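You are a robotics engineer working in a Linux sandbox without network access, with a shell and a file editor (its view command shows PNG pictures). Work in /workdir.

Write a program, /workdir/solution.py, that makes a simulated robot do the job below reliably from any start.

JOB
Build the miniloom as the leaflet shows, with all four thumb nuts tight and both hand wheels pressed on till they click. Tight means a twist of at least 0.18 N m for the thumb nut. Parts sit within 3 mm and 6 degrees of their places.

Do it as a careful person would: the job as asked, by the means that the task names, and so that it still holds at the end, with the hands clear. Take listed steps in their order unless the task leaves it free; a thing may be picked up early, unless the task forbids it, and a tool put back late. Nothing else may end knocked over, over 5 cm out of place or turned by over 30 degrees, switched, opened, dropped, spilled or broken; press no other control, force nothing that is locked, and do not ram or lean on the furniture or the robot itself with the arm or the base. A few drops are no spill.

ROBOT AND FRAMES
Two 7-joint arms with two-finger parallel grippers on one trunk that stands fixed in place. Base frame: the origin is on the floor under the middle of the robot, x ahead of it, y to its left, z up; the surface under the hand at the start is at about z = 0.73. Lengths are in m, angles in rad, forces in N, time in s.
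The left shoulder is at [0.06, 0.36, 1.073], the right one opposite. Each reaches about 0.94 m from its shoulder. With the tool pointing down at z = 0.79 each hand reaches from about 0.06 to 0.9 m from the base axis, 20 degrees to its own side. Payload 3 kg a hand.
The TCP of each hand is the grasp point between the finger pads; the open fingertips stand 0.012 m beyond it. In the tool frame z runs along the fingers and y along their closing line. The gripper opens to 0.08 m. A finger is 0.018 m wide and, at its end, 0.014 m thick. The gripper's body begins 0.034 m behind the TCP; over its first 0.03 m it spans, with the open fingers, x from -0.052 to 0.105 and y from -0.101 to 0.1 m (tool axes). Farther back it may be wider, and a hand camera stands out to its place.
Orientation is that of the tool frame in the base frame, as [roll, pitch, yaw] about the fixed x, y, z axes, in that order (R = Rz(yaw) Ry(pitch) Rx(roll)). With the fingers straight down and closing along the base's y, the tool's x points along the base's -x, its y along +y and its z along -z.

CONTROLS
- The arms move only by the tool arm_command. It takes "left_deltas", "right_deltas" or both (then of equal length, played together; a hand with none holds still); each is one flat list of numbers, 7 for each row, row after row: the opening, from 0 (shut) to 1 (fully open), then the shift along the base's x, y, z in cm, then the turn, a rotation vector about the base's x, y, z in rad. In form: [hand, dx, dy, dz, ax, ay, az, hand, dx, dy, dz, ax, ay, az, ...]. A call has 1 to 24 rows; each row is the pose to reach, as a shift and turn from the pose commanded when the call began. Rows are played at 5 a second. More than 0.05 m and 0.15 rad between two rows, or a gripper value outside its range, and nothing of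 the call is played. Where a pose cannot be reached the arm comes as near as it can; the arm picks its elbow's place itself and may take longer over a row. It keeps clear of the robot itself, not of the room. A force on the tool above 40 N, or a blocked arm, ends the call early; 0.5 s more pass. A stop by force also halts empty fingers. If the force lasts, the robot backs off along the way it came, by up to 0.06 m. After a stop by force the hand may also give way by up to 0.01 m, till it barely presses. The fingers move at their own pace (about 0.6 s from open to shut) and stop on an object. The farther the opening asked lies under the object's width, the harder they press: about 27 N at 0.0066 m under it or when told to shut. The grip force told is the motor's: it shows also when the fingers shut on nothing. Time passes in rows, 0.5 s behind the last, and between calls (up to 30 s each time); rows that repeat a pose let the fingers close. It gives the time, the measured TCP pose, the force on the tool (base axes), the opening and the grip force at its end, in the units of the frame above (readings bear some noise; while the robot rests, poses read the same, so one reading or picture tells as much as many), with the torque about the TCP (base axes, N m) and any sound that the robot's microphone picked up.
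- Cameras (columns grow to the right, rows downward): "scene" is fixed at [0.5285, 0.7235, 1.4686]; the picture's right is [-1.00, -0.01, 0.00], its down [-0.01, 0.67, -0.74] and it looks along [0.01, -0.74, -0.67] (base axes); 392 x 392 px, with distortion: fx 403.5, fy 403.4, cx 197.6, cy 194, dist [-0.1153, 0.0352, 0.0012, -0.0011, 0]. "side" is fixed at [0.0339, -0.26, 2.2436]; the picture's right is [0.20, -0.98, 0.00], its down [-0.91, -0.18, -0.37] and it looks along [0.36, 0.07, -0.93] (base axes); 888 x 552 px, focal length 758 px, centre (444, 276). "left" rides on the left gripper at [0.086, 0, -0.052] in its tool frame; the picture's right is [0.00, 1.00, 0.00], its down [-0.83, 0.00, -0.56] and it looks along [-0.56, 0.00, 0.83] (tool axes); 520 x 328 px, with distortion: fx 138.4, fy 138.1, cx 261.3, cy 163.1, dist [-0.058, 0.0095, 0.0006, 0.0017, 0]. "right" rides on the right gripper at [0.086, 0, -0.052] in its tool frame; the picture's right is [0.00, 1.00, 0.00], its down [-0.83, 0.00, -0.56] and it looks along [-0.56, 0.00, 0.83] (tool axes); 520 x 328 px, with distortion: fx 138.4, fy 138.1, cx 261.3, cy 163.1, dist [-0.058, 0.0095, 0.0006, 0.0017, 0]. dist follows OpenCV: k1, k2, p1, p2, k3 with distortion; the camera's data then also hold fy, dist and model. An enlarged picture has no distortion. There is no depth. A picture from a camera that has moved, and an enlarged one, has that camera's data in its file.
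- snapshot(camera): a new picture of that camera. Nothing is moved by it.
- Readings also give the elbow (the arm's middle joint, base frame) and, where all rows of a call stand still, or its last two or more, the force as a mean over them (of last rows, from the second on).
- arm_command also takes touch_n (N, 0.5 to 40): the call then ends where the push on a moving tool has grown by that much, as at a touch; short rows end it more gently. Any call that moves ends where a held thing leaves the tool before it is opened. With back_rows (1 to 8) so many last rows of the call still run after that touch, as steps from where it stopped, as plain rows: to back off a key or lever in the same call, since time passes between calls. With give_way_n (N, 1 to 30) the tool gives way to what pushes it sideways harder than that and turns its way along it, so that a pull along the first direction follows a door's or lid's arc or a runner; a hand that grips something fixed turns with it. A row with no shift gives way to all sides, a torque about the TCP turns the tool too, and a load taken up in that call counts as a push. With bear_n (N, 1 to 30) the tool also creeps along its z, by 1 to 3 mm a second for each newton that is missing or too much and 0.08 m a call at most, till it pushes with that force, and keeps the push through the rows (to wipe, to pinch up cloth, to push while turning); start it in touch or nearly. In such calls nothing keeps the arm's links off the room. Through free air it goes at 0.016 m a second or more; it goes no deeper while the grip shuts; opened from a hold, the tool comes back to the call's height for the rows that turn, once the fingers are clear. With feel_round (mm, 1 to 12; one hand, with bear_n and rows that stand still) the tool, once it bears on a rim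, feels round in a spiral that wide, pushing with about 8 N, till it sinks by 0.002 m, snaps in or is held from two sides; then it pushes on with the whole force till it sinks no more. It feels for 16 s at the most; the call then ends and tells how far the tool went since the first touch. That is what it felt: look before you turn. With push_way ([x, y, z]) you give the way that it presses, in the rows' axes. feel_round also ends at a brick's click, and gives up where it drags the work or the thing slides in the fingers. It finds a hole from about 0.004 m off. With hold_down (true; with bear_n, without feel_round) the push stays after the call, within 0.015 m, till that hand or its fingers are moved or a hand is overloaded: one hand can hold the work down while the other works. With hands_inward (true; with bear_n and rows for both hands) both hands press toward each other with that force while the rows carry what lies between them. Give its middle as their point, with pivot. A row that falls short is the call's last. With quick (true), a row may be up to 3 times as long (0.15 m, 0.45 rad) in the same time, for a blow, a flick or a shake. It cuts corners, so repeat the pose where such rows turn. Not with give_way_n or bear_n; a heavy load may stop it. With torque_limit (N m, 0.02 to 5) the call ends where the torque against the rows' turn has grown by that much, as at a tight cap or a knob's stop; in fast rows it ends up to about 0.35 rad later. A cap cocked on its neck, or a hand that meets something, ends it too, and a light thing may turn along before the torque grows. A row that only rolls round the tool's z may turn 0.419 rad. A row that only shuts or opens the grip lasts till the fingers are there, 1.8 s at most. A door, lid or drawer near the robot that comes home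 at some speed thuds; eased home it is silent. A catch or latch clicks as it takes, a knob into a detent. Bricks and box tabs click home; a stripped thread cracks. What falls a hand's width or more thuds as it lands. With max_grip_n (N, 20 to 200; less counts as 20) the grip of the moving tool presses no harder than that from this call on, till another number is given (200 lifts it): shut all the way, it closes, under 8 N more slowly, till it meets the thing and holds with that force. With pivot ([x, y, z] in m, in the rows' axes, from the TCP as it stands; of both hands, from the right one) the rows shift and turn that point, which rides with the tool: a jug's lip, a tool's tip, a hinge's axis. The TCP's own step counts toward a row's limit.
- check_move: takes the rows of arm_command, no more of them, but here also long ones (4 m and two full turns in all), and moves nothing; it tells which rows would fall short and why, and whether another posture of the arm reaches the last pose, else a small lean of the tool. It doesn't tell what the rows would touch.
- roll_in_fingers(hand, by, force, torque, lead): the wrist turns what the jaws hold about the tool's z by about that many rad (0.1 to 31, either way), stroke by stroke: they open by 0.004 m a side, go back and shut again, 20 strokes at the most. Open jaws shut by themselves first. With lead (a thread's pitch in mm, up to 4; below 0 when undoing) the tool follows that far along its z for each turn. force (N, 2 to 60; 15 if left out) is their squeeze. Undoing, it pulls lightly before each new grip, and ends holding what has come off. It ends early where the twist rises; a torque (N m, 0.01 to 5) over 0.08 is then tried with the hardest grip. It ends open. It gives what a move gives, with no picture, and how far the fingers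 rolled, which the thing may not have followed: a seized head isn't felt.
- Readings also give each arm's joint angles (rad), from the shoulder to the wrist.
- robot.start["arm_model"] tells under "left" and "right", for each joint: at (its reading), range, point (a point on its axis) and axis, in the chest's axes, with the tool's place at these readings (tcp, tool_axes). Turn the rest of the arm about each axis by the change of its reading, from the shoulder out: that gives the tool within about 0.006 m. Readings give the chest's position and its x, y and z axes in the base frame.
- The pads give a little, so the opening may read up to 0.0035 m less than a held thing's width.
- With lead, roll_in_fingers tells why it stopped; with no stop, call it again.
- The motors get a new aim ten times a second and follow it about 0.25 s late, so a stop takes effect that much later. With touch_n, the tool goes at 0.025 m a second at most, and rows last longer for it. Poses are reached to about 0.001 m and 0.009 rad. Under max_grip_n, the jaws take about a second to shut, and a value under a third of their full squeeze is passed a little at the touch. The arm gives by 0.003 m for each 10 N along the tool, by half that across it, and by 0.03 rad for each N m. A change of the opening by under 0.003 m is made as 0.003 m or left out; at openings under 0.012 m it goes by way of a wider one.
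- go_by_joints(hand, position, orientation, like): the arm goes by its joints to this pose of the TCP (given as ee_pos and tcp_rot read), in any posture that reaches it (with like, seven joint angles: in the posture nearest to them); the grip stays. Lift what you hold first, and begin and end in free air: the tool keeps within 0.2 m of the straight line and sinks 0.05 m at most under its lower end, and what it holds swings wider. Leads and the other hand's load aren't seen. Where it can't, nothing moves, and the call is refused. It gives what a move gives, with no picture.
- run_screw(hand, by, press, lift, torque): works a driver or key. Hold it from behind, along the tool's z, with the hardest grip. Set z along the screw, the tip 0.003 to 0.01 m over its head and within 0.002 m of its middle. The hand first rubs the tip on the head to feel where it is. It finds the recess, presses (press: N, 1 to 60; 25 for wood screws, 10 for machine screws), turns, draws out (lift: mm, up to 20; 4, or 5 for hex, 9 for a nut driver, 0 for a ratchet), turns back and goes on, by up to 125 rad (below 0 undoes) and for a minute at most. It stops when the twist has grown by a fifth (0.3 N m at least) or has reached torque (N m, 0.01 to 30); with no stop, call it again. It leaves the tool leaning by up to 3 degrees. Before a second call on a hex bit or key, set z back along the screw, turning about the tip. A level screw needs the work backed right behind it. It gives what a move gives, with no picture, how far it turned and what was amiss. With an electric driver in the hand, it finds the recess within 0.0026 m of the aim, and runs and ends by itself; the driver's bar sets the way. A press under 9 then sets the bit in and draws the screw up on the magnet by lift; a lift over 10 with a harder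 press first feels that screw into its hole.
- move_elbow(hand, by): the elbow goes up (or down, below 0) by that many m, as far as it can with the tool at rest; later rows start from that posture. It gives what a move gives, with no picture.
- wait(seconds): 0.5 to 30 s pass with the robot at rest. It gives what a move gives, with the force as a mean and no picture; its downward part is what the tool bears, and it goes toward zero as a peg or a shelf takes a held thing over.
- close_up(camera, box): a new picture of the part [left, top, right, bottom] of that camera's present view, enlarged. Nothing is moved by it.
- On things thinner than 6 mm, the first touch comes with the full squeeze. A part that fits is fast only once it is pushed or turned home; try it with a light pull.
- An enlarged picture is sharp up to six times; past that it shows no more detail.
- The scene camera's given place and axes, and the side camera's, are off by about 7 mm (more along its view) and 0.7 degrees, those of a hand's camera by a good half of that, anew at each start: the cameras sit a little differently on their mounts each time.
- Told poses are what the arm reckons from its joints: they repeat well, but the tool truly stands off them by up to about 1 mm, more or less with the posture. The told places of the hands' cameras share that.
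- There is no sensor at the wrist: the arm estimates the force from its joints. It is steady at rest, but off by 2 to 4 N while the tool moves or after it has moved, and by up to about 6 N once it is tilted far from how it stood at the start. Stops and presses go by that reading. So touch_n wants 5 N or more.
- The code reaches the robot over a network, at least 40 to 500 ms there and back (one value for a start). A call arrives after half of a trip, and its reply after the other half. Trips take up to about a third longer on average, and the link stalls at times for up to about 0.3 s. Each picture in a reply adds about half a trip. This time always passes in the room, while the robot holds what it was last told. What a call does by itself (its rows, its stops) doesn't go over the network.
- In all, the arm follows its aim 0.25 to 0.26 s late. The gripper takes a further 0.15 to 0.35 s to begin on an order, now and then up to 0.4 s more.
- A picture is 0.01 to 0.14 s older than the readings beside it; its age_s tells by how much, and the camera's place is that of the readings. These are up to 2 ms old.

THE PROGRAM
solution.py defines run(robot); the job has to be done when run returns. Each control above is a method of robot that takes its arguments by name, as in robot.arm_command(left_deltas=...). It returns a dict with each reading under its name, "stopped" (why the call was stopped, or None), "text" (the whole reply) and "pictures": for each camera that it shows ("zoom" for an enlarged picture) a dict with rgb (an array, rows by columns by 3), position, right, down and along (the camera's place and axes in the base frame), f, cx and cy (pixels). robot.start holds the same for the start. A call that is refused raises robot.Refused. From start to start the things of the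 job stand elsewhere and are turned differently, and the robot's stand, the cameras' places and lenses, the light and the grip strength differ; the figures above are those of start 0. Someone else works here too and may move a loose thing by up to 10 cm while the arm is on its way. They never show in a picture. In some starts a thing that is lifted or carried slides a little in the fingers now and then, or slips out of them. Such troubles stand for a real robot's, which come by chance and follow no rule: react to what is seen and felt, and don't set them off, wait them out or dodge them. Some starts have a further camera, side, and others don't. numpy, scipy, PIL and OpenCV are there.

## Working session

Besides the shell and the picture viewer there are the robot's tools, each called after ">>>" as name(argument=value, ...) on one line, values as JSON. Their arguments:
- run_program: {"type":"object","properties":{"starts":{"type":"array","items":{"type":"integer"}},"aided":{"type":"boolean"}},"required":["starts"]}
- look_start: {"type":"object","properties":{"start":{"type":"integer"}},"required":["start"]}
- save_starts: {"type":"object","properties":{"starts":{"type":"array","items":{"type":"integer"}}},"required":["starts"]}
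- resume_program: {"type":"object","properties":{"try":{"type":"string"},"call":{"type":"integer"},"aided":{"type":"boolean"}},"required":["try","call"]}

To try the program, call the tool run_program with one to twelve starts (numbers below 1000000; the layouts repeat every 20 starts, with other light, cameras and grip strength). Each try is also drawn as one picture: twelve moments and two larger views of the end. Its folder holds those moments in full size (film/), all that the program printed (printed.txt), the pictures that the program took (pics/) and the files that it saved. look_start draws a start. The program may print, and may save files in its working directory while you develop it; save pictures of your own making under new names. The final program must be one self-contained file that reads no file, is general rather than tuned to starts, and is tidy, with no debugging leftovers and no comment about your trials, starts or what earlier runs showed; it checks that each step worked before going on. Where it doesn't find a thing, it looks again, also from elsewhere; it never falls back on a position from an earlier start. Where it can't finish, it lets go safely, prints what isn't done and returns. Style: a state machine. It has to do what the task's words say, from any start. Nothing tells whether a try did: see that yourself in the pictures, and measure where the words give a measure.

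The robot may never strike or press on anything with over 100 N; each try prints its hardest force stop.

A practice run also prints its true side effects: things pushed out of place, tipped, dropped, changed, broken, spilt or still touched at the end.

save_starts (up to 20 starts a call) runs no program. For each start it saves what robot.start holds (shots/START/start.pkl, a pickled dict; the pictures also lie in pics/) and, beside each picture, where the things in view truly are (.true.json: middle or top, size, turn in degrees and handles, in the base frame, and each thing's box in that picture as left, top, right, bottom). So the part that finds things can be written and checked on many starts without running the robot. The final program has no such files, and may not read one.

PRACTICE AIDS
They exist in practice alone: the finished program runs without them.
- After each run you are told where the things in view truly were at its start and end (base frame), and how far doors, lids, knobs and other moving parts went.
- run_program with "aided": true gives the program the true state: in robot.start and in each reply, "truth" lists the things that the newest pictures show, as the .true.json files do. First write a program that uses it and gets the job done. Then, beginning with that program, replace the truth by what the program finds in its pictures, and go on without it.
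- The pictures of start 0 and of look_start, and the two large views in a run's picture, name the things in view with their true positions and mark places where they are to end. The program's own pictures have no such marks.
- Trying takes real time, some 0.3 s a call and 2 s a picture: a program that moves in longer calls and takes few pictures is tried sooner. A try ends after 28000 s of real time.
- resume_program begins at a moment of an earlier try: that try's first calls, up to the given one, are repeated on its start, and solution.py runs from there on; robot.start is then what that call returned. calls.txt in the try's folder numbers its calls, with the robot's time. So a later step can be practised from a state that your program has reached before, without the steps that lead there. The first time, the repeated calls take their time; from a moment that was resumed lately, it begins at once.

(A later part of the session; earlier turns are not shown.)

```bash
cd /workdir && sed -n 260,726p src/h_build.py
```

```text
        hand, eye = 'left' if beam.centre[1] > 0 else 'right', np.r_[beam.centre[:2] - (0.05, 0), TABLE_Z + 0.28]
        views = [self.view_from(hand, eye, points=carry(beam.frame, 1.25 * beam.shape.corners))]
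        scene = self.scene(views, beam)
        sighting = scene.locate('beam', beam.frame, 5)
        if sighting.sure > 0.45:
            beam.frame = max((sighting.frame, sighting.frame @ at(0, 0, 0, 180)), key=scene.tip_shows)
        return self.plan

    # -- mishaps

    def recover(self):
        arm, job = self.arm, self.job
        if self.taken_at is not None:
            self.planner.bar(job.hand, self.taken_at)
        if self.held is not None:
            if self.holding():
                return self.withdraw
            job.part.frame, self.held = arm.pose @ self.held, None
            self.lose(job.part, job.source.frame, shifted(job.target.frame, (job.kind == 'nut') * 6.5 * MM * Z))
            arm.grip(min(arm.width + 0.012, (job.grasp.width + 8) * MM))
        self.unbrace()
        for other in self.arms.values():
            if length(other.pose[:3, 3] - MEETING) < 0.12:
                other.move(other.pose @ at(0, 0, -130), stride=0.02)
        if arm.pose[2, 3] < TABLE_Z + 0.2:
            arm.move(shifted(arm.pose, 0.06 * way_in(arm.pose)), stride=0.015)
        return self.unbend if self.planner else self.find_plate

    def withdraw(self):
        """Backs a held part away to try again; the second time, it is put down to be taken anew."""
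        job, arm, bench = self.job, self.arm, self.bench
        self.setbacks += 1
        if self.setbacks > 4:
            return self.let_go
        clear = ENTRIES[job.kind] + 10
        if length(arm.pose[:3, 3] - self.goal()[:3, 3]) < clear * MM:
            self.go(arm, shifted(arm.pose, self.outward() * (clear - self.shortfall()) * MM), stride=0.005)
        self.unbrace()
        self.take_arm(job.hand)
        if self.views and not self.measure_loom(self.views, 6):
            self.go(arm, shifted(arm.pose, 0.12 * Z))
            view = self.measure_part(False)
            if not self.measure_loom([view], 8):
                self.measure_loom([view], 8, find_base(view, bench.fixed))
        if self.setbacks > 1:
            self.planner.bar(job.hand, job.target.frame @ job.grasp.tool)
            for refuge in itertools.islice(self.planner.refuges(job, self.held), 12):
                way = self.route(arm, arm.pose, refuge.frame @ inverse(self.held), self.held)
                if way and arm.can_follow(way):
                    job.target, job.sequel = refuge, None
                    break
        return self.carry

    def let_go(self):
        """Sets the held part down right where the hand is, to be looked for anew."""
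        arm, part = self.arm, self.job.part
        arm.move(shifted(arm.pose, (TABLE_Z - arm.pose[2, 3]) * Z), stride=0.005, touch_n=TOUCH)
        arm.grip(arm.width + 0.012)
        part.frame, self.held = arm.pose @ self.held, None
        self.lose(part)
        return self.recover

    def unbend(self):
        """An elbow that has swung out could meet a wall; with the tool upright in free air it comes back."""
        arm = self.arm
        if arm.elbow_out:
            with contextlib.suppress(Mishap):
                self.travel(arm, pose((0.5, 0.5 * arm.pose[1, 3], TABLE_Z + 0.26), DOWN))
        return self.plan

    # -- one transfer

    def plan(self):
        bench, kind = self.bench, self.bench.next_kind()
        self.plans, self.taken_at = self.plans + 1, None
        if kind is None or self.plans > MOST_PLANS:
            return self.finish
        if any(map(bench.unfound, SEATS)):
            if self.leads:
                return self.search
            if self.sweeps < (3 if bench.unfound(kind) else 2):
                return self.survey
        else:
            self.leads, self.guesses, self.sweeps, self.searches = [], [], 0, 0
        for part, seat, twist in itertools.product(bench.loose, bench.free_seats(kind), likenesses(kind)):
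            if part.kind == kind not in FASTENED and part.upright and part.off(bench.plate.frame @ seat @ twist) < 2:
                bench.seat(part, seat @ twist)
                return self.plan
        for part in bench.loose:
            if part.kind == kind == 'beam' and part not in self.examined:
                self.examined.append(part)
                return self.examine_beam
        self.views, self.setbacks = [], 0
        self.job = self.planner.next_transfer(kind) if any(part.kind == kind for part in bench.loose) else None
        if self.job is None and self.mishaps < MOST_MISHAPS:
            for part in [part for part in bench.loose if part.kind == kind]:
                self.lose(part)
            self.planner.barred, self.mishaps = [], self.mishaps + 5
            return self.plan
        return self.approach if self.job else self.finish

    def approach(self):
        """Goes over the part if the arm can follow the whole transfer; if not from here, perhaps from nearer by."""
        job = self.job
        arm = self.take_arm(job.hand)
        pick, place = (site.frame @ job.grasp.tool for site in (job.source, job.target))
        nearer = pose((0.45, 0.6 * pick[1, 3], TABLE_Z + 0.24), pick[:3, :3])
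        for last in (False, True):
            there = self.route(arm, arm.pose, shifted(pick, 0.07 * way_in(pick)))
            onward = self.route(arm, pick, place, inverse(job.grasp.tool))
            reached = there and arm.can_follow(there + [pick])
            if reached and onward and arm.can_follow(there + onward):
                job.part.frame, arm.opening = job.source.frame, min(job.source.opening(job.grasp), FULL_OPENING)
                self.taken_at = pick
                self.follow(arm, there, 0.045)
                return self.inspect
            way = None if last else self.route(arm, arm.pose, nearer)
            if way and arm.can_follow(way):
                self.follow(arm, way, 0.045)
        self.planner.bar(job.hand, place if reached else pick)
        return self.plan

    def inspect(self):
        """Finds the part anew from right over it, and sees whether its neighbours are still in their places.
        Which way up a nut lies is judged only with the tool upright, when the camera sees it at a slant."""
        job, arm, part = self.job, self.arm, self.job.part
        views = [arm.look(WIDE)] + ([] if job.kind in LONG_GRIPS else [arm.look(arm.window(part.corners))])
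        bare = self.scene(views[:1], *self.bench.loose)
        gone = [other for other in self.bench.loose if other is not part and bare.support(other.kind, other.frame) < -0.5
                and all(length(other.centre - place) > 0.01 for place in self.doubted)]
        self.doubted += [other.centre for other in gone]
        scene = self.scene(views, part)
        sighting = scene.locate(part.kind, part.frame, 5)
        if sighting.fit.count > 15 and sighting.sure < 0.45:
            gone.append(part)
        for other in gone:
            self.lose(other)
        found = sighting.frame if sighting.fit.count > 15 else part.frame
        spins = part.kind == 'nut' or part.kind == 'wheel' and not part.upright
        telling = spins and not gone and (part.kind == 'wheel' or arm.pose[2, 2] < -0.95)
        turned = scene.right_way_round(part.kind, sighting).frame if telling else found
        if turned[2, :3] @ found[2, :3] < -0.9 and np.abs(found[2, :3]).max() > 0.99:
            part.frame = turned
            return self.plan
        part.frame = pose(found[:3, 3], part.frame[:3, :3]) if spins else found
        job.source = self.planner.source(part)
        return self.plan if gone or job.source.gaps(job.grasp).min() < -1 * MM else self.grasp

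    def grasp(self):
        job, arm = self.job, self.arm
        tool = job.part.frame @ job.grasp.tool
        up = way_in(tool)
        arm.move(shifted(tool, 0.06 * up), shifted(tool, 0.025 * up), stride=0.005, touch_n=TOUCH) \
            or arm.move(shifted(tool, 0.021 * up), tool, stride=0.005, touch_n=TOUCH)
        self.taken_at = tool
        if arm.pose[2, 3] - tool[2, 3] > 3 * MM:
            raise Mishap(f'the hand touched something over the {job.kind}')
        centred = (job.kind == 'nut', True, False)
        self.held = shifted(inverse(job.grasp.tool), np.where(centred, 0, carry(inverse(arm.pose), tool[:3, 3])))
        arm.grip(0)
        self.check_grip()
        if job.kind == 'nut' and job.target.seat is not None and job.target.has(job.part):
            self.height, self.attempts, self.proofs = self.shortfall(), 0, 0
            return self.screw
        in_line = length(carry(inverse(job.part.frame), job.target.frame[:3, 3])[1:]) < 8 * MM
        return self.slide if job.kind == 'heddle' and job.part.upright and in_line and job.target.seat is None else self.lift

    def slide(self):
        arm = self.arm
        shift = self.job.target.frame[:3, 3] - self.job.source.frame[:3, 3]
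        along = self.job.part.frame[:3, 0]
        end = shifted(arm.pose, along * (along @ shift))
        self.go(arm, shifted(arm.pose, 3 * MM * Z), shifted(end, 3 * MM * Z), end, stride=0.008)
        return self.release

    def lift(self):
        job, arm = self.job, self.arm
        self.go(arm, shifted(arm.pose, 0.02 * way_out(job.kind, job.part.frame)), stride=0.005)
        self.check_grip()
        return self.carry

    def carry(self):
        job, self.taken_at = self.job, None
        if job.sequel:
            self.travel(self.arm, self.goal(), self.held)
            return self.hand_over
        if job.target.seat is None:
            self.travel(self.arm, self.goal(40), self.held)
            return self.lay_down if job.grasp.rough else self.set_down
        self.attempts, self.arm.sounds = 0, ''
        return self.sight

    def hand_over(self):
        """The other hand takes the part in the air; only then does this one let go."""
        giver, taker, sequel = self.arm, self.arms[self.job.sequel.hand], self.job.sequel
        self.measure_part(True)
        self.go(giver, self.goal(), stride=0.01)
        tool = giver.pose @ self.held @ sequel.grasp.tool
        ready = tool @ at(0, 0, -130)
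        taker.opening = opening = (sequel.grasp.width + 12) * MM
        self.go(taker, shifted(ready, SIDES[taker.hand] * 0.1 * Y), ready, tool @ at(0, 0, -50))
        stopped = taker.move(tool, stride=0.005, touch_n=TOUCH)
        if not stopped:
            taker.grip(0)
        if stopped or not taker.holds(sequel.grasp.width):
            taker.grip(opening)
            self.go(taker, ready)
            raise Mishap(f'the other hand could not take the {sequel.kind}')
        giver.grip((self.job.grasp.width + 12) * MM)
        self.job, self.arm, self.held = sequel, taker, inverse(sequel.grasp.tool)
        back = giver.pose @ at(0, 0, -130)
        self.go(giver, back, shifted(back, SIDES[giver.hand] * 0.1 * Y), stride=0.02)
        self.park(giver)
        self.measure_part(True)
        return self.carry

    def sight(self):
        """Hovers beside the seat, so that the part does not hide it."""
        hover = self.goal(ENTRIES[self.job.kind] + 22)
        side = hover[:3, 1] * np.sign(hover[:3, 1] @ (self.bench.plate.centre - hover[:3, 3]))
        self.travel(self.arm, shifted(hover, side * 0.04 * (self.job.kind == 'frame')), self.held)
        self.views = []
        self.measure(6)
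        return self.brace if self.job.kind == 'wheel' and not self.braced else self.align

    def brace(self):
        """The left hand takes hold of the left side of the loom, opposite the wheel's seat."""
        left = self.arms['left']
        hold = levelled(self.bench.plate.frame) @ at(np.sign(self.job.target.seat[0, 3]) * 36, 90, 63) @ pose(rotation=DOWN)
        left.opening = 0.034
        self.travel(left, shifted(hold, 0.035 * Z))
        self.braced = True
        self.go(left, hold, stride=0.005, touch_n=TOUCH)
        left.grip(0)
        if not left.holds(16):
            raise Mishap('the left hand has no hold on the loom')
        self.views = []
        return self.align

    def unbrace(self):
        left = self.arms['left']
        if self.braced:
            left.grip(0.034)
            left.move(shifted(left.pose, 0.07 * Z))
            self.braced = False

    def set_down(self):
        self.measure_part(True)
        self.arm.move(self.goal(25), self.goal(-1), stride=0.005, touch_n=TOUCH)
        if self.job.kind in dict(RESTING):
            self.feel_in(4)
        self.check_grip()
        if self.shortfall() > 5 + 5 * self.setbacks:
            raise Mishap(f'something is in the way of the {self.job.kind}')
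        return self.release

    def lay_down(self):
        """Lets a roughly held part settle on the table, where it is then looked for anew."""
        job, arm = self.job, self.arm
        arm.move(self.goal(25), self.goal(), stride=0.005, touch_n=TOUCH)
        arm.grip(job.target.opening(job.grasp))
        job.part.frame, self.held = job.target.frame, None
        self.lose(job.part)
        raise Mishap(f'the {job.kind} had to be laid down')

    def align(self):
        """Hovers just short of the seat until a picture asks for no more than a small correction."""
        hover = ENTRIES[self.job.kind] + 5
        for _ in range(3):
            self.go(self.arm, self.goal(hover + 10), self.goal(hover), stride=0.005)
            self.measure(2.5)
            if length(step_between(self.arm.pose, self.goal(hover)) * (1, 1, 1, 0.1, 0.1, 0.1)) < 4 * MM:
                break
        self.arm.move(self.goal(hover - 2.5), stride=0.003, touch_n=TOUCH)
        return self.thread if self.job.kind in ON_STUDS else self.lodge if self.job.kind == 'heddle' else self.insert

    def thread(self):
        """Stirs the part onto its two studs, at first only so far that it can't jam if one end stays up."""
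        arm, part, entry = self.arm, self.job.part, ENTRIES[self.job.kind]
        self.stir(entry + 1, entry - 4, (1.2, 1.2, 1.8, 0.8, 1.5)[self.attempts])
        self.measure_part(True)
        part.frame = arm.pose @ self.held
        if part.off(self.goal() @ self.held) > entry - 1.5:
            return self.retry
        arm.move(self.goal(entry - 6), self.goal(-2), stride=0.003, touch_n=TOUCH)
        self.feel_in(3)
        return self.release

    def insert(self):
        """Brings the part to its seat, feeling for the opening if it meets a rim."""
        arm, kind = self.arm, self.job.kind
        leeway = LEEWAY.get(kind, 3)
        arm.move(self.goal(ENTRIES[kind] + 2), self.goal(-2), stride=0.003, touch_n=TOUCH)
        self.feel_in(leeway)
        self.check_grip()
        if self.aside() > 3:
            self.views = []
            self.measure(7)
        self.height = self.shortfall()
        if self.aside() > 3.5 + self.attempts / 2 or not -4 - 5 * (kind == 'wheel') < self.height < leeway:
            return self.retry
        if kind == 'nut' and self.height < 2:
            self.give_up_hold('the nut does not take the thread')
        self.attempts = self.proofs = 0
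        return {'nut': self.screw, 'wheel': self.press}.get(kind, self.release)

    def lodge(self):
        """Lowers the heddle between the blocks without rubbing on them, for they would topple. Where its foot jams
        between the frames or its bar misses a slot, the hand yields as it is pushed and stirs the heddle on."""
        arm = self.arm
        arm.move(self.goal(ENTRIES['heddle'] + 2), self.goal(-2), stride=0.003, touch_n=TOUCH)
        for _ in range(3):
            height = round(self.shortfall())
            if not IN_SLOTS < height < FOOT_PAST_BLOCKS or not self.holding():
                break
            self.held = shifted(self.held, carry(inverse(arm.pose), self.goal(self.shortfall())[:3, 3]))
            arm.move(self.goal(height + 3), stride=0.003)
            self.stir(height + 2, height - 3, 1.2)
            arm.move(self.goal(-2), stride=0.003, touch_n=TOUCH)
        self.check_grip()
        return self.release if -4 < self.shortfall() < IN_SLOTS + 1 else self.retry

    def retry(self):
        self.attempts += 1
        if self.attempts > (4 if self.job.kind in ON_STUDS else 3):
            raise Mishap(f'the {self.job.kind} does not go in')
        back = ENTRIES[self.job.kind] + 10 - self.shortfall()
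        self.go(self.arm, shifted(self.arm.pose, self.outward() * back * MM), stride=0.004)
        self.views = []
        self.measure(5)
        return self.align

    def screw(self):
        """One stroke of the wrist. A nut is tight once it has twice withstood the twist and then held against the hand."""
        arm = self.arm
        if not self.attempts and length(lean_and_yaw(arm.hand, arm.pose)[0]) > 0.04:
            self.attempts += 1
            arm.grip(0.037)
            return self.regrip
        arm.grip(0)
        withstood = (self.height < 2 or self.attempts > 8) and arm.twist(0.7, swing=0.035, torque_limit=TIGHT)
        angle = min(STROKE - arm.roll, 0.8 if withstood else np.inf)
        arm.twist(angle, 0.8 * MM, 0.06 if withstood else 0.41)
        self.height = max(self.height - THREAD_PITCH * angle / (2 * np.pi), 0.3)
        borne = arm.torque[2]
        arm.grip(0.037)
        self.proofs += bool(withstood) and borne - arm.torque[2] > 0.08
        self.attempts += 1
        if self.proofs < 2 and self.attempts < 24:
            return self.regrip
        if self.proofs < 2:
            self.flaws.append('a thumb nut did not prove tight')
        return self.release

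    def regrip(self):
        """Turns the open hand back and sees how far the nut has come."""
        arm, nut = self.arm, self.job.part
        if arm.roll > STROKE - 1.5:
            arm.twist(-STROKE - arm.roll)
        nut.frame = self.goal(self.height) @ self.held
        if self.attempts % 2:
            view = arm.look(arm.window(carry(nut.frame, 2 * nut.shape.corners)))
            found = fit([(nut.shape, ALONE)], nut.frame, [view], [], (0.3, 0.3, 4, 0.1, 0.1, 0.1), (4, 3, 2, 1, 1))
            if found.quality > 0.5:
                self.height = max(self.height + 0.7 * (found.frame[2, 3] - nut.frame[2, 3]) / MM, 0.3)
        above = self.goal(self.height) @ self.held @ self.job.grasp.tool
        upright = pose(above[:3, 3], turn(Z * lean_and_yaw(arm.hand, arm.pose)[1]) @ DOWN)
        arm.play(between(arm.hand, arm.pose, upright, 0.01, 0.06))
        return self.screw

    def press(self):
        """Pushes the wheel along its axle till it clicks; if it does not, again with the shut fingertips."""
        arm, out = self.arm, self.outward()
        while 'snap' not in arm.sounds and arm.force @ out < FIRM_PUSH + 2 * self.attempts and self.shortfall() > -30:
            if arm.move(shifted(arm.pose, -2 * MM * out), stride=MM):
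                break
        arm.move(shifted(arm.pose, out * (arm.force @ out) * 0.45 * MM), stride=0.003)
        if 'snap' in arm.sounds:
            return self.release
        self.attempts += 1
        if self.attempts > 2:
            raise Mishap('the wheel does not click')
        if self.attempts == 1:
            arm.grip(0.055)
            self.go(arm, shifted(self.goal(25), -0.002 * Z), stride=0.008)
            arm.grip(0)
            arm.move(shifted(self.goal(-10), -0.002 * Z), stride=0.003, touch_n=TOUCH)
        return self.press

    def release(self):
        job, arm, out = self.job, self.arm, self.outward()
        job.part.frame, self.held = job.target.frame, None
        if job.target.seat is not None:
            self.bench.seat(job.part, job.target.seat)
        arm.grip(job.target.opening(job.grasp))
        arm.move(shifted(arm.pose, 0.015 * out), shifted(arm.pose, 0.015 * out + 0.055 * Z), stride=0.012)
        self.unbrace()
        return self.centre if job.kind == 'heddle' and job.target.seat is not None else self.check

    def centre(self):
        """The heddle has play along its length. If it clearly lies off the middle, it is taken once more and shifted."""
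        def ends_show(far):
            frame, others = shifted(heddle.frame, far * MM * along), self.bench.bodies(heddle)
            return fit([(heddle.shape, ALONE)], frame, views, others, (1, 1, 0.3, 0.01, 0.01, 0.3), (1.2, 1, 1)).weakest

        job, arm, views = self.job, self.arm, [self.arm.look(WIDE)]
        self.measure_loom(views, 6)
        heddle, along = job.part, job.part.frame[:3, 0]
        far = max((-3, -2, 2, 3), key=ends_show)
        if ends_show(far) > max(0.35, *map(ends_show, (-1, 0, 1))) + 0.15:
            off = far * MM * along
            tool = shifted(heddle.frame @ job.grasp.tool, off)
            if not arm.move(shifted(tool, 0.03 * Z), tool, stride=0.005, touch_n=TOUCH):
                arm.grip(0)
                arm.move(shifted(arm.pose, MM * Z), shifted(arm.pose, MM * Z - 0.55 * off), stride=MM)
                arm.grip(job.target.opening(job.grasp))
            arm.move(shifted(tool, 0.07 * Z), stride=0.012)
        return self.check

    def in_place(self, part, views):
        sighting = self.scene(views, part).locate(part.kind, part.frame, 3)
        return sighting.fit.quality > 0.62 and part.off(sighting.frame) < (4 if part.seat is None else 2.8)

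    def check(self):
        """Sees that the part is where it was put, if need be from more sides. Nuts and wheels have shown it by holding."""
        part, views = self.job.part, [self.arm.look(WIDE)]
        if part.seat is not None:
            self.measure_loom(views, 6)
            if part.kind in FASTENED:
                return self.unbend
            if not self.in_place(part, views):
                views = self.look_round(part.centre)
                self.measure_loom(views, 6)
        if not self.in_place(part, views):
            print(f'check: the {part.kind} is not where it was put')
            self.lose(part)
        return self.check_blocks if part.kind == 'heddle' and self.bench.next_kind() in ('heddle', None) else self.unbend

    def check_blocks(self):
        """Looks from all sides whether the heddle has tipped a block. If so, the heddle has to come out again."""
        bench, heddle = self.bench, self.job.part
        views = self.look_round(bench.plate.centre)
        self.measure_loom(views, 6)
        for block in [part for part in bench.fitted if part.kind == 'block' and not self.in_place(part, views)]:
            print('check: a block is no longer in its place')
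            self.lose(block)
            if heddle in bench.fitted:
                bench.unseat(heddle)
        return self.unbend

    def finish(self):
        """Sets down whatever is still held, takes the hands away and tells what is not done."""
        with contextlib.suppress(Mishap, self.robot.Refused):
            if self.held is not None:
                self.let_go()
            self.unbrace()
        for arm in self.arms.values():
            with contextlib.suppress(Mishap, self.robot.Refused):
                self.park(arm)
        missing = [kind for kind in SEATS for _ in (self.bench.free_seats(kind) if self.bench else SEATS[kind])]
        undone = self.flaws + (['not fitted: ' + ', '.join(missing)] if missing else [])
        print('; '.join(undone) or 'The miniloom is built.')
        return None


def run(robot):
    Builder(robot).run()
```

```bash
cd /workdir && cat src/b_kit.py && cat x_rig.py && cat /tmp/rig523.py
```

```text
# ---------------------------------------------------------------- the kit (sizes in mm)
# A part's own x runs along it and its own z points up as it is fitted.
# The loom's frame has its origin in the middle of the base plate's top.

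TABLE_Z = 0.73
PLATE = 20
BOTH = (1, -1)


def at(x, y, z, degrees=0):
    return pose(np.array([x, y, z]) * MM, turn(Z * np.radians(degrees)))


def side_frame_shape():
    solids = [box(6.5, 8, (0, 24))]
    for s in BOTH:
        solids += [box((s * 6.5, s * 59.5), 8, (0, 66)), box((s * 59.5, s * 70.5), 8, (0, 40.7)),
                   box((s * 70.5, s * 125), 8, (0, 66)), box((s * 55, s * 85), 5, (-13, 0)),
                   rod(2, 3, 66, 101, (s * 108, 0), 12)]
    return Shape(solids)


BEAM_TIP = Shape([rod(0, 3.2, 99, 111, facets=12)], spacing=1.2)
SHAPES = {
    'base': Shape([box(130, 110, (-PLATE, 0))],
                  [box((s * 54.7, s * 85.3), (t * 84.7, t * 95.3), (-15, 0)) for s in BOTH for t in BOTH]),
    'frame': side_frame_shape(),
    'stretcher': Shape([box(98, 6, (-16, 0)), box(81.5, 3.2, (-30, -16))]),
    'beam': Shape([rod(0, 14.07, -79.7, 79.7, facets=8, smooth=False), rod(0, 5, -100, 99, facets=12), *BEAM_TIP.solids]),
    'keeper': Shape([box(125, 8, 5)], [rod(2, 3.6, -5, 5, (s * 108, 0), 16) for s in BOTH] + [box(10.4, 4.4, 5)]),
    'rail': Shape([box(105, 12, 6)], [rod(2, 3.8, -6, 6, (s * 90, 0), 16) for s in BOTH]),
    'nut': Shape([rod(2, 12.7, -2, 6), rod(2, 7, -6, -2, facets=16)], [rod(2, 3.3, -6, 6, facets=16)]),
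    'wheel': Shape([rod(0, 21, -7, 7, facets=32), rod(0, 12.4, 7, 13)]),
    'block': Shape([box((s * 4.6, s * 18), 8, (0, 52)) for s in BOTH] + [box(4.6, 8, (0, 38)), box(10, 4, (-9, 0))]),
    'heddle': Shape([box(102, 4, (-18, 0)), box(79, 1, (-70, -18)), box(81, 4, (-82, -70))]),
    'frame rest': Shape([box(99.5, 15.3, (0, 17))], [box((s * 54.7, s * 85.3), 5.3, (2, 17)) for s in BOTH]),
    'block rest': Shape([box(18, 12.3, (0, 13))], [box(10.5, 4.5, (2, 13))]),
    'wheel rest': Shape([box(15, 10, (0, 42))]),
    'stretcher rest': Shape([box(30, (s * 3.6, s * 15), (0, 14)) for s in BOTH]),
    'heddle rest': Shape([box(40, (s * 4.4, s * 12.4), (0, 16)) for s in BOTH]),
    'leaflet': Shape([Prism([(0, 0), (274, 115), (274, 120), (0, 120)], 1, -212, 212)], spacing=7),
    'tray': Shape([box(155, (0, 300), (0, 33))], spacing=6),
    'table': Shape([box((-222, 425), (-752, 462), (-10, 0))], spacing=100),
    'wall': Shape([box(500, 10, (0, 600))], spacing=10),
}

# The kit's rests, and the parts that may stand in them, round the base plate.
RESTS = [('stretcher rest', at(25, 403, -PLATE)), ('heddle rest', at(25, -403, -PLATE))]
RESTS += [('frame rest', at(25, s * 180, -PLATE)) for s in BOTH]
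RESTS += [('block rest', at(-155, s * 184.7, -PLATE)) for s in BOTH]
RESTS += [('wheel rest', at(-155, y, -PLATE)) for y in (395, -375)]
SURROUNDINGS = [('tray', at(-15, 512, -PLATE)), ('leaflet', at(195, 725, -PLATE)), ('wall', at(0, -775, -PLATE))]
RESTING = [('heddle', at(25, -403, 64)), ('stretcher', at(25, 403, 12))]
RESTING += [('frame', at(25, s * 180, -3.5)) for s in BOTH]
RESTING += [('wheel', at(-155, y, 11, -90)) for y in (378, -392)]

# The leaflet's steps, in order: the kind of part and its seats in the loom.
SEATS = {
    'frame': [at(0, s * 90, 0) for s in BOTH],
    'stretcher': [at(0, 0, 40, 90)],
    'beam': [at(s * 65, 0, 45.7, -90) for s in BOTH],
    'keeper': [at(0, s * 90, 71) for s in BOTH],
    'rail': [at(s * 108, 0, 82, 90) for s in BOTH],
    'nut': [at(s * 108, t * 90, 94) for s in BOTH for t in BOTH],
    'wheel': [at(s * 65, -107, 45.7, -90) for s in BOTH],
    'block': [at(0, s * 90, 76) for s in BOTH],
    'heddle': [at(0, 0, 132, 90)],
}

# How far short of its seat a part first meets the loom.
ENTRIES = {'frame': 13, 'stretcher': 56, 'beam': 34, 'keeper': 35, 'rail': 25, 'nut': 13, 'wheel': 13, 'block': 9,
           'heddle': 78}

# Colours as tints() gives them (red over green, green over blue, brightness), and their spreads.
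COLOURS = {
    'table': ((0.00, 0.00, -0.01), (0.03, 0.05, 0.30)),
    'rest': ((0.30, 0.03, -0.10), (0.07, 0.12, 0.38)),
    'base': ((0.54, 0.09, -0.18), (0.07, 0.12, 0.30)),
    'frame': ((0.43, 0.27, 0.20), (0.08, 0.12, 0.30)),
    'stretcher': ((0.66, 0.16, 0.06), (0.10, 0.12, 0.35)),
    'beam': ((0.42, 0.23, 0.28), (0.07, 0.12, 0.30)),
    'keeper': ((0.70, 0.19, -0.03), (0.09, 0.12, 0.30)),
    'rail': ((0.26, 0.01, 0.35), (0.07, 0.12, 0.30)),
    'nut': ((0.39, 0.69, 0.05), (0.11, 0.32, 0.30)),
    'wheel': ((-0.37, -0.15, -0.48), (0.15, 0.12, 0.34)),
    'block': ((0.44, 0.14, -0.48), (0.14, 0.12, 0.30)),
    'heddle': ((0.25, -0.04, 0.22), (0.07, 0.12, 0.30)),
    'glare': ((0.20, -0.22, 0.50), (0.07, 0.12, 0.20)),
    'other': ((0.25, -0.10, -0.30), (0.20, 0.30, 0.70)),
}

# ---------------------------------------------------------------- the hand (tool frame, mm)

DOWN = np.diag([-1.0, 1.0, -1.0])
FULL_OPENING = 0.08
PALM = Shape([Prism([(-34, -20), (-34, 20), (-95, 32), (-125, 32), (-125, -32), (-95, -32)], 1, -102, 102),
              box((-53, -20), 18, (-90, -47)),
              Prism([(-49, 91), (-75, 109), (-125, 25), (-90, 25), (-60, 70)], 1, -17, 17),
              rod(2, 62, -270, -125, facets=8)], spacing=7)
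PALM_BODY = Shape(PALM.solids[:1], spacing=20)


@functools.lru_cache(maxsize=None)
def fingers(opening):
    """Both fingers at an opening in whole mm."""
    inner = opening / 2
    outline = [(inner, 12), (inner, -34), (inner + 27, -34), (inner + 27, -24), (inner + 14, 12)]
    return Shape([Prism([(s * y, z) for y, z in outline[::s]], 0, -9.5, 9.5) for s in BOTH], spacing=6)
def truth_line(B):
    out=[]; T=DEV['meta'].get('truth') or ()
    fr=[np.array(t['centre']) for t in T if t['name']=='side frame']
    for t in T:
        if t['name'] in('heddle block','small heddle'):
            c=np.array(t['centre']); p=(c-np.mean(fr,0))@B.bench.plate.frame[:3,:3] if len(fr)==2 else carry(inverse(B.bench.plate.frame),c)
            out.append(f"{t['name'][-6:]} {r1(p[:2]*1e3)} z{c[2]*1e3:.0f} tilt{t.get('tilt')}")
    log('   TRUTH',' | '.join(out))
_check_blocks=Builder.check_blocks
def check_blocks(B):
    DEV['state']='check'; n=_check_blocks(B); DEV['meta']=DEV['meta']; B.arm.look(BROAD); truth_line(B); return n
Builder.check_blocks=check_blocks
def locate2(S,kind,frame,spread,_l=Scene.locate):
    x=_l(S,kind,frame,spread)
    if DEV['state']=='check': log('      weakest',r1(x.fit.weakest,2),len(S.views))
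    return x
Scene.locate=locate2
def STOP(B,n):
    if n=='centre' and ERR.get('quick'):
        B.arm.look(BROAD); truth_line(B)
        return all(t.get('tilt',0)<3 and t['centre'][2]<.849 and t['centre'][2]>.83 for t in DEV['meta']['truth'] if t['name'] in('heddle block','small heddle'))
    return n=='finish'
def machine(B,state):
    while state: state=B.step(state)
ERR={'e':None}
_align=Builder.align
def align(B):
    n=_align(B)
    if B.job.kind=='heddle' and ERR['e'] is not None:
        e,ERR['e']=ERR['e'],None; log('   INJECT',e)
        F=B.goal()@B.held; sg=np.sign(F[1,0]); B.held=B.held@nudged(ALONE,-np.array(e)*1e-3*(sg,sg,1,sg,sg,1)); B.arm.move(B.goal(82),B.goal(80.5),stride=.003)
    return n
Builder.align=align
def cycle(B,e):
    log('CYCLE',e); b=B.bench; B.mishaps=0; B.planner.barred=[]
    hed=next((p for p in b.fitted if p.kind=='heddle'),None)
    if hed is None: return False
    b.unseat(hed); ERR['e']=e; B.views,B.setbacks=[],0
    P=Planner(b); P.is_barred=lambda hand,tool: hand=='left' or tool[1,0]>0
    B.job=P.best([P.source(hed)],P.seats('heddle'),FEASIBLE)
    machine(B,B.approach); return True
def rebuild(robot):
    s=robot._r.snapshot(camera='left'); t=robot._r.snapshot(camera='right'); w=robot._r.wait(seconds=.5)
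    robot.start={**w,'pictures':{'left':s['pictures']['left'],'right':t['pictures']['right']}}
    B=Builder(robot); DEV['B']=B; DEV['reply']=w
    for h,m in RIG['M'].items(): B.arms[h].mount=np.array(m)
    b=B.bench=Bench(np.array(RIG['O'])); B.planner=Planner(b); b.fixed.append(Body('leaflet',np.array(RIG['L']))); b.plate.frame=np.array(RIG['P'])
    for k in SEATS:
        for s in SEATS[k]:
            p=Body(k,b.plate.frame@s); b.loose.append(p); b.seat(p,s)
    B.arm=B.arms['right']; hed=b.fitted[-1]
    B.job=Transfer('right',grasps('heddle')[0],Site('heddle',hed.frame,[],hed),Site('heddle',hed.frame,[],seat=hed.seat),0)
    return B
def run(robot):
    robot=Spy(robot); B=rebuild(robot)
    machine(B,B.check_blocks)
    ERR['quick']=True
    for e in CYCLES:
        if not cycle(B,e): break
    B.finish()
CYCLES=[(0,0,0,0,0,0),(1.2,0,0,0,0,0),(2,0,0,0,0,0),(-2,0,0,0,0,0),(-3,0,0,0,0,0),(0,1.3,0,0,0,0),(0,-1.3,0,0,0,0),(0,0,0,0,0,12),(0,0,0,0,20,0),(0,0,0,0,-20,0),
(1.5,1,0,0,0,-6),(-2,-1,0,0,0,6),(2.8,0,0,0,0,0),(-3,0,0,0,-45,0),(3,0,0,0,25,0),(1,0,0,12,0,0)]
RIG={'M': {'right': [[0.999990423609477, -0.0005116491036287275, 0.004346366820030618, -0.0027100498443885755], [0.0005596281224454052, 0.9999388472365055, -0.011044845118598988, 8.076332476292276e-05], [-0.004340449942583762, 0.011047171697951816, 0.9999295577648322, -0.00404035733978981], [0.0, 0.0, 0.0, 1.0]], 'left': [[0.9999894223560158, 0.0037275038788530173, -0.0026946040367851073, -0.0018340838473138632], [-0.003728682378439162, 0.9999929549264545, -0.00043246407801639665, 0.004444892624425141], [0.00269297304157322, 0.000442506826154175, 0.9999962760350191, -0.0036652329160558085], [0.0, 0.0, 0.0, 1.0]]}, 'O': [[1.0, 0.0, 0.0, 0.40614761701298807], [0.0, 1.0, 0.0, 0.06452717550394307], [0.0, 0.0,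 1.0, 0.7499996862630793], [0.0, 0.0, 0.0, 1.0]], 'L': [[0.9993908270190958, 0.03489949670250097, 0.0, 0.616147617012988], [-0.03489949670250097, 0.9993908270190958, 0.0, 0.011527175503943055], [0.0, 0.0, 1.0, 0.7299996862630793], [0.0, 0.0, 0.0, 1.0]], 'P': [[0.9995650226315503, 0.029491787527855154, 0.0, 0.4012], [-0.029491787527855154, 0.9995650226315503, 0.0, 0.0643], [0.0, 0.0, 0.9999999999999999, 0.7499996862630793], [0.0, 0.0, 0.0, 1.0]]}
```

```bash
cd /workdir && ls runs | tail -30 && ls runs/056_start520 && tail -40 runs/056_start520/calls.txt | cut -c1-260 && cat plain.py
```

```text
053_start489
053_start490
053_start491
054_start442
054_start450
054_start451
054_start463
054_start478
054_start479
054_start480
054_start485
054_start487
054_start492
054_start493
054_start494
055_start487
056_start520
056_start521
056_start522
056_start523
056_start524
056_start525
056_start526
056_start527
056_start528
056_start529
056_start530
056_start531
057_start523
058_start523
calls.txt
film
film.png
pics
printed.txt
solution.py
791 1745.3 s arm_command
792 1747.8 s arm_command
793 1749.8 s arm_command
794 1752.0 s arm_command
795 1757.2 s arm_command
796 1758.9 s arm_command
797 1760.2 s arm_command
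798 1760.7 s close_up
799 1763.2 s arm_command
800 1763.6 s close_up
801 1765.3 s arm_command
802 1767.7 s arm_command
803 1770.2 s arm_command
804 1772.9 s arm_command
805 1773.3 s close_up
806 1774.1 s check_move
807 1774.5 s check_move
808 1778.1 s arm_command
809 1779.8 s arm_command
810 1780.2 s close_up
811 1783.9 s arm_command
812 1786.3 s arm_command
813 1788.4 s arm_command
814 1790.5 s arm_command
815 1795.5 s arm_command
816 1795.8 s close_up
817 1798.4 s arm_command
818 1798.8 s close_up
819 1800.6 s arm_command
820 1805.8 s arm_command
821 1807.1 s arm_command
822 1809.4 s arm_command
823 1809.8 s close_up
824 1811.5 s arm_command
825 1814.4 s arm_command
826 1816.5 s arm_command
827 1819.1 s arm_command
828 1819.5 s close_up
829 1820.2 s close_up
830 1824.9 s arm_command
"""views of a run without dev logs"""
from dev import *
def raw_views(run):
    d=glob.glob(f'/workdir/runs/{run}*')[0]
    calls=[int(l.split()[0]) for l in open(d+'/calls.txt') if 'close_up' in l or 'snapshot' in l]
    fs=sorted((f for f in glob.glob(d+'/pics/*.png') if '/000_' not in f),key=lambda f:int(os.path.basename(f).split('_')[0]))
    return dict(zip(calls,fs))
def mk(f,mount=None,w=80):
    v=View(pic(f),mount); tool=v.told@inverse(CAM); v.tool=tool; v.blockers=[(fingers(w),tool),(PALM_BODY,tool)]; return v
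def setup(run):
    R=raw_views(run); fs=list(R.values())
    plate=find_base(mk(fs[0]),[]); M={}; plates=[]
    for h,sub in (('right',fs[1:7]),('left',fs[7:13])):
        views=[mk(f) for f in sub]
        starts=[shifted(plate,0.012*way) for way in (0*X,X,-X,Y,-Y)]
        a,M[h],plate=max((fit_mount(views,s) for s in starts),key=lambda f:f[0]); plates.append(plate)
    bench=Bench(nudged(plates[0],step_between(*plates)/2))
    sv=[mk(f,M['left' if i<4 else 'right']) for i,f in enumerate(fs[13:23])]
    return R,M,bench,sv
```

```bash
cd /workdir && cat x_dev.py && grep -n "heddle" src/f_plan.py src/g_find.py src/e_bench.py src/d_arm.py
```

```text
# ======== dev hooks
import pickle,time,zlib,base64
DEV={'calls':0,'n':0,'t':time.time(),'reply':{}}
def r1(x,n=1): return np.round(np.asarray(x,float),n).tolist()
class Spy:
    def __init__(s,r): s._r=r; s.start=r.start; s.Refused=r.Refused
    def __getattr__(s,n):
        def f(**k):
            DEV['calls']+=1; r=getattr(s._r,n)(**k)
            if n in('close_up','snapshot'): DEV['meta']={a:b for a,b in list(r['pictures'].values())[-1].items() if a!='rgb'}; DEV['meta']['truth']=r.get('truth')
            if 'time_s' in r: DEV['reply']=r
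            if r.get('stopped'): log('   stop:',r['stopped'][:110])
            if 'feel_round' in k: log('   feel:',' | '.join(l for l in r['text'].split('\n') if not l.startswith(('left','right_','time_s','chest','right joints')))[:400])
            if r.get('stopped') and DEV['B'].held is not None: log('      at',r1((np.array(r[DEV['B'].arm.hand+'_ee_pos'])-DEV['B'].goal()[:3,3])*1e3))
            if 'out of reach' in r['text']: log('   reach:',[l for l in r['text'].split('\n') if 'out of reach' in l][0][:250])
            if n=='check_move' and 'fall short' in r['text']: log('   check:',r['text'][:260])
            for l in r['text'].split('\n'):
                if any(w in l for w in ('sound','click','thud','crack','hear')): log('   heard:',l[:200])
            return r
        return f
LOG=open('log.txt','w')
def log(*a): print(*a,file=LOG,flush=True)
def draw(name,views,bodies,others=()):
    ims=[]
    for v in views:
        s=min(780/v.rgb.shape[1],492/v.rgb.shape[0]); im=cv2.resize(v.rgb[...,::-1].astype(np.uint8),None,fx=s,fy=s,interpolation=cv2.INTER_CUBIC)
        bl=v.blockers; v.blockers=bl[:2]; bs=bl[2:]+bodies
        for i,(sh,T) in enumerate(bs):
            e=Edges(v,sh,T,[b for k,b in enumerate(bs) if k!=i]+list(others))
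            for p,o in zip(v.project(carry(T,sh.points[e.index]))[0],e.outline): cv2.circle(im,tuple(int(x) for x in ((p+.5)*s-.5)*16),14,((255,0,255) if i==0 else (255,0,0)) if o else (255,255,0),-1,cv2.LINE_AA,4)
        v.blockers=bl; c=np.zeros((492,780,3),np.uint8); c[:im.shape[0],:im.shape[1]]=im[:492,:780]; ims.append(c)
    cv2.imwrite(f"o{DEV['calls']:03d}_{name}.jpg",np.hstack(ims))
_locate,_fit_held,_fit_loom,_step=Scene.locate,fit_held,fit_loom,Builder.step
def locate(S,kind,frame,spread):
    x=_locate(S,kind,frame,spread)
    if DEV['state'] in('inspect','check'):
        log('   locate',kind,r1([x.sure,x.fit.quality,x.support],2),r1(step_between(frame,x.frame)*1e3)); draw(kind,S.views[:2],[(SHAPES[kind],x.frame)],S.known)
    return x
Scene.locate=locate; _bo=Scene.best_of
def bo(S,kind,frames,upright):
    x=_bo(S,kind,frames,upright)
    if x and x.sure>.4 and DEV['B'].job:
        log('   cand',kind,upright,r1([x.sure,x.fit.quality,x.support],2),r1(x.frame[:3,3]*1e3,0),r1(x.frame[2,:3],2))
        if x.sure>LIKELY: draw('found_'+kind,S.nearest(x.frame[:3,3])[:2],[(SHAPES[kind],x.frame)],S.known)
    return x
Scene.best_of=bo
def fit_held(part,held,tool,views,others):
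    F=_fit_held(part,held,tool,views,others); log('   held',r1([F.quality,F.weakest],2),F.count,r1(step_between(held,F.frame)*1e3)); return F
def fit_loom(bench,views,spread,plate):
    F=_fit_loom(bench,views,spread,plate); log('   loom',r1([F.quality,F.weakest],2),F.count,r1(step_between(bench.origin,F.frame)*1e3))
    draw('loom',views[-2:],[(bench.plate.shape,F.frame)]+[(p.shape,F.frame@p.seat) for p in bench.fitted]); return F
class Pk(pickle.Pickler):
    def persistent_id(s,o):
        if isinstance(o,Spy): return ('robot',)
        if isinstance(o,type) and globals().get(o.__name__) is o and o.__name__!='Rotation': return ('class',o.__name__)
        if isinstance(o,Shape) and o in SHAPES.values(): return ('shape',next(k for k,v in SHAPES.items() if v is o))
        if isinstance(o,np.ndarray) and o.size>20000: return ('zeros',o.shape)
def unpk(f,robot):
    class U(pickle.Unpickler):
        def persistent_load(s,p): return robot if p[0]=='robot' else globals()[p[1]] if p[0]=='class' else SHAPES[p[1]] if p[0]=='shape' else np.zeros(p[1],np.float32)
    return U(f).load()
def dstep(B,state):
    n=state.__name__; DEV['B']=B; DEV['state']=n; j=B.job; x=''
    if j:
        for st in (j.source,j.target,(j.sequel or j).target): st.__dict__.pop('crowd',None)
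    with open(f"s{DEV['calls']:03d}.pkl",'wb') as f: Pk(f).dump((B,n))
    if n=='approach':
        g=j.grasp.tool; x=f"== {j.hand} {j.kind} mid {inverse(g)[0,3]*1e3:.0f} pitch {np.degrees(np.arcsin(g[2,0])):.0f} cost {j.cost:.1f} from {r1((j.part.centre-B.bench.origin[:3,3])*1e3,0)} to {r1((j.target.frame[:3,3]-B.bench.origin[:3,3])*1e3,0)} {'HANDOVER' if j.sequel else 'ASIDE' if j.target.seat is None else ''}"
    elif B.held is not None and n not in('lift','carry','recover','withdraw'): x=f"short {B.shortfall():.1f} err {r1(step_between(B.goal(B.shortfall()),B.arm.pose)*1e3)} F {r1(B.arm.force)} w {B.arm.width*1e3:.1f}"
    if n in('screw','regrip','release') and j.kind=='nut': x+=f" h {B.height:.1f} proofs {B.proofs} roll {B.arm.roll:.1f} gf {DEV['reply'][B.arm.hand+'_gripper_force']}"
    if n in('inspect','insert','thread','recover') and hasattr(B.arm,'joints'): x+=f" q {r1(B.arm.joints)}"
    log(f"{DEV['calls']} t{DEV['reply'].get('time_s',0):.0f} r{time.time()-DEV['t']:.0f} {n}",x)
    if STOP(B,n): return None
    def guarded():
        try: return state()
        except MISRECKONINGS:
            import traceback; log('   CRASH',traceback.format_exc()); print('CRASH'); raise
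    guarded.__name__=n
    out=_step(B,state if n=='finish' else guarded)
    if n in('survey','search'): log('   MISSING',[k for k in SEATS if B.bench.unfound(k)],len(B.leads))
    return out
Builder.step=dstep
_look=Arm.look
def look(a,*p,**k):
    v=_look(a,*p,**k)
    with open('looks.pkl','ab') as f: pickle.dump((DEV['calls'],DEV['meta'],a.mount,a.pose,a.width),f)
    return v
Arm.look=look
def STOP(B,n): return False
RESUME=None
def EXP(B,n): return getattr(B,n)
def run(robot):
    robot=Spy(robot)
    if RESUME is None: return Builder(robot).run()
    import io
    B,n=unpk(io.BytesIO(zlib.decompress(base64.b64decode(RESUME[1]))),robot); DEV['calls']=RESUME[0]; DEV['B']=B
    state=EXP(B,n)
    while state: state=B.step(state)
def st(B,tag='',a=None):
    r=DEV['reply']; a=a or B.arm; print(tag,f"t{r['time_s']:.0f} r{time.time()-DEV['t']:.0f} short {B.shortfall():.1f} err {r1(step_between(B.goal(B.shortfall()),B.arm.pose)*1e3)} F {r1(a.force)} T {r[a.hand+'_wrist_torque']} w {a.width*1e3:.1f}")
def txt(): t=DEV['reply']['text']; print('  >>',' | '.join(l for l in t.split('\n') if not l.startswith(('left_','right_','time_s','chest','Waits')))[:700])
src/f_plan.py:13:    'heddle': (8, -16, (5, 25, 45, 65), -25),
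src/f_plan.py:25:    'heddle': [(Z, 18, 2.7, [(s * 94, 0, -9) for s in BOTH])],
src/f_plan.py:300:        frames += self.free_rests(job.part) + (self.spots(job.part) if job.kind != 'heddle' else [])
src/f_plan.py:315:        The heddle is slid along in its rest, or stood in it anew."""
src/f_plan.py:316:        if part.kind != 'heddle':
src/f_plan.py:318:        rest = next(frame for kind, frame in self.bench.rests if kind == 'heddle')
src/f_plan.py:428:        return [part for part in bench.loose if part.kind not in ('frame', 'wheel', 'heddle', bench.next_kind())
src/f_plan.py:445:        a block can't go in before the heddle is out of the loom."""
src/f_plan.py:447:            if (kind, part.kind) == ('block', 'heddle') and self.bench.over_plate(part.centre):
src/f_plan.py:448:                rests = [Site('heddle', frame, self.bench.bodies(part)) for frame in sum(self.free_rests(part), [])]
src/f_plan.py:471:                    if kind not in ('frame', 'heddle') and not on_peg(kind, part.frame))
src/g_find.py:279:    The heddle can stay leaning in its rest."""
src/g_find.py:284:    leans = kind == 'heddle' and flat[2, 2] > 0.9 and tilt > 0.06
src/g_find.py:332:    The heddle can only move in the plane of the pads, and not upward. Where the edges of its two bars merge
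src/g_find.py:359:        if part.kind == 'heddle':
```

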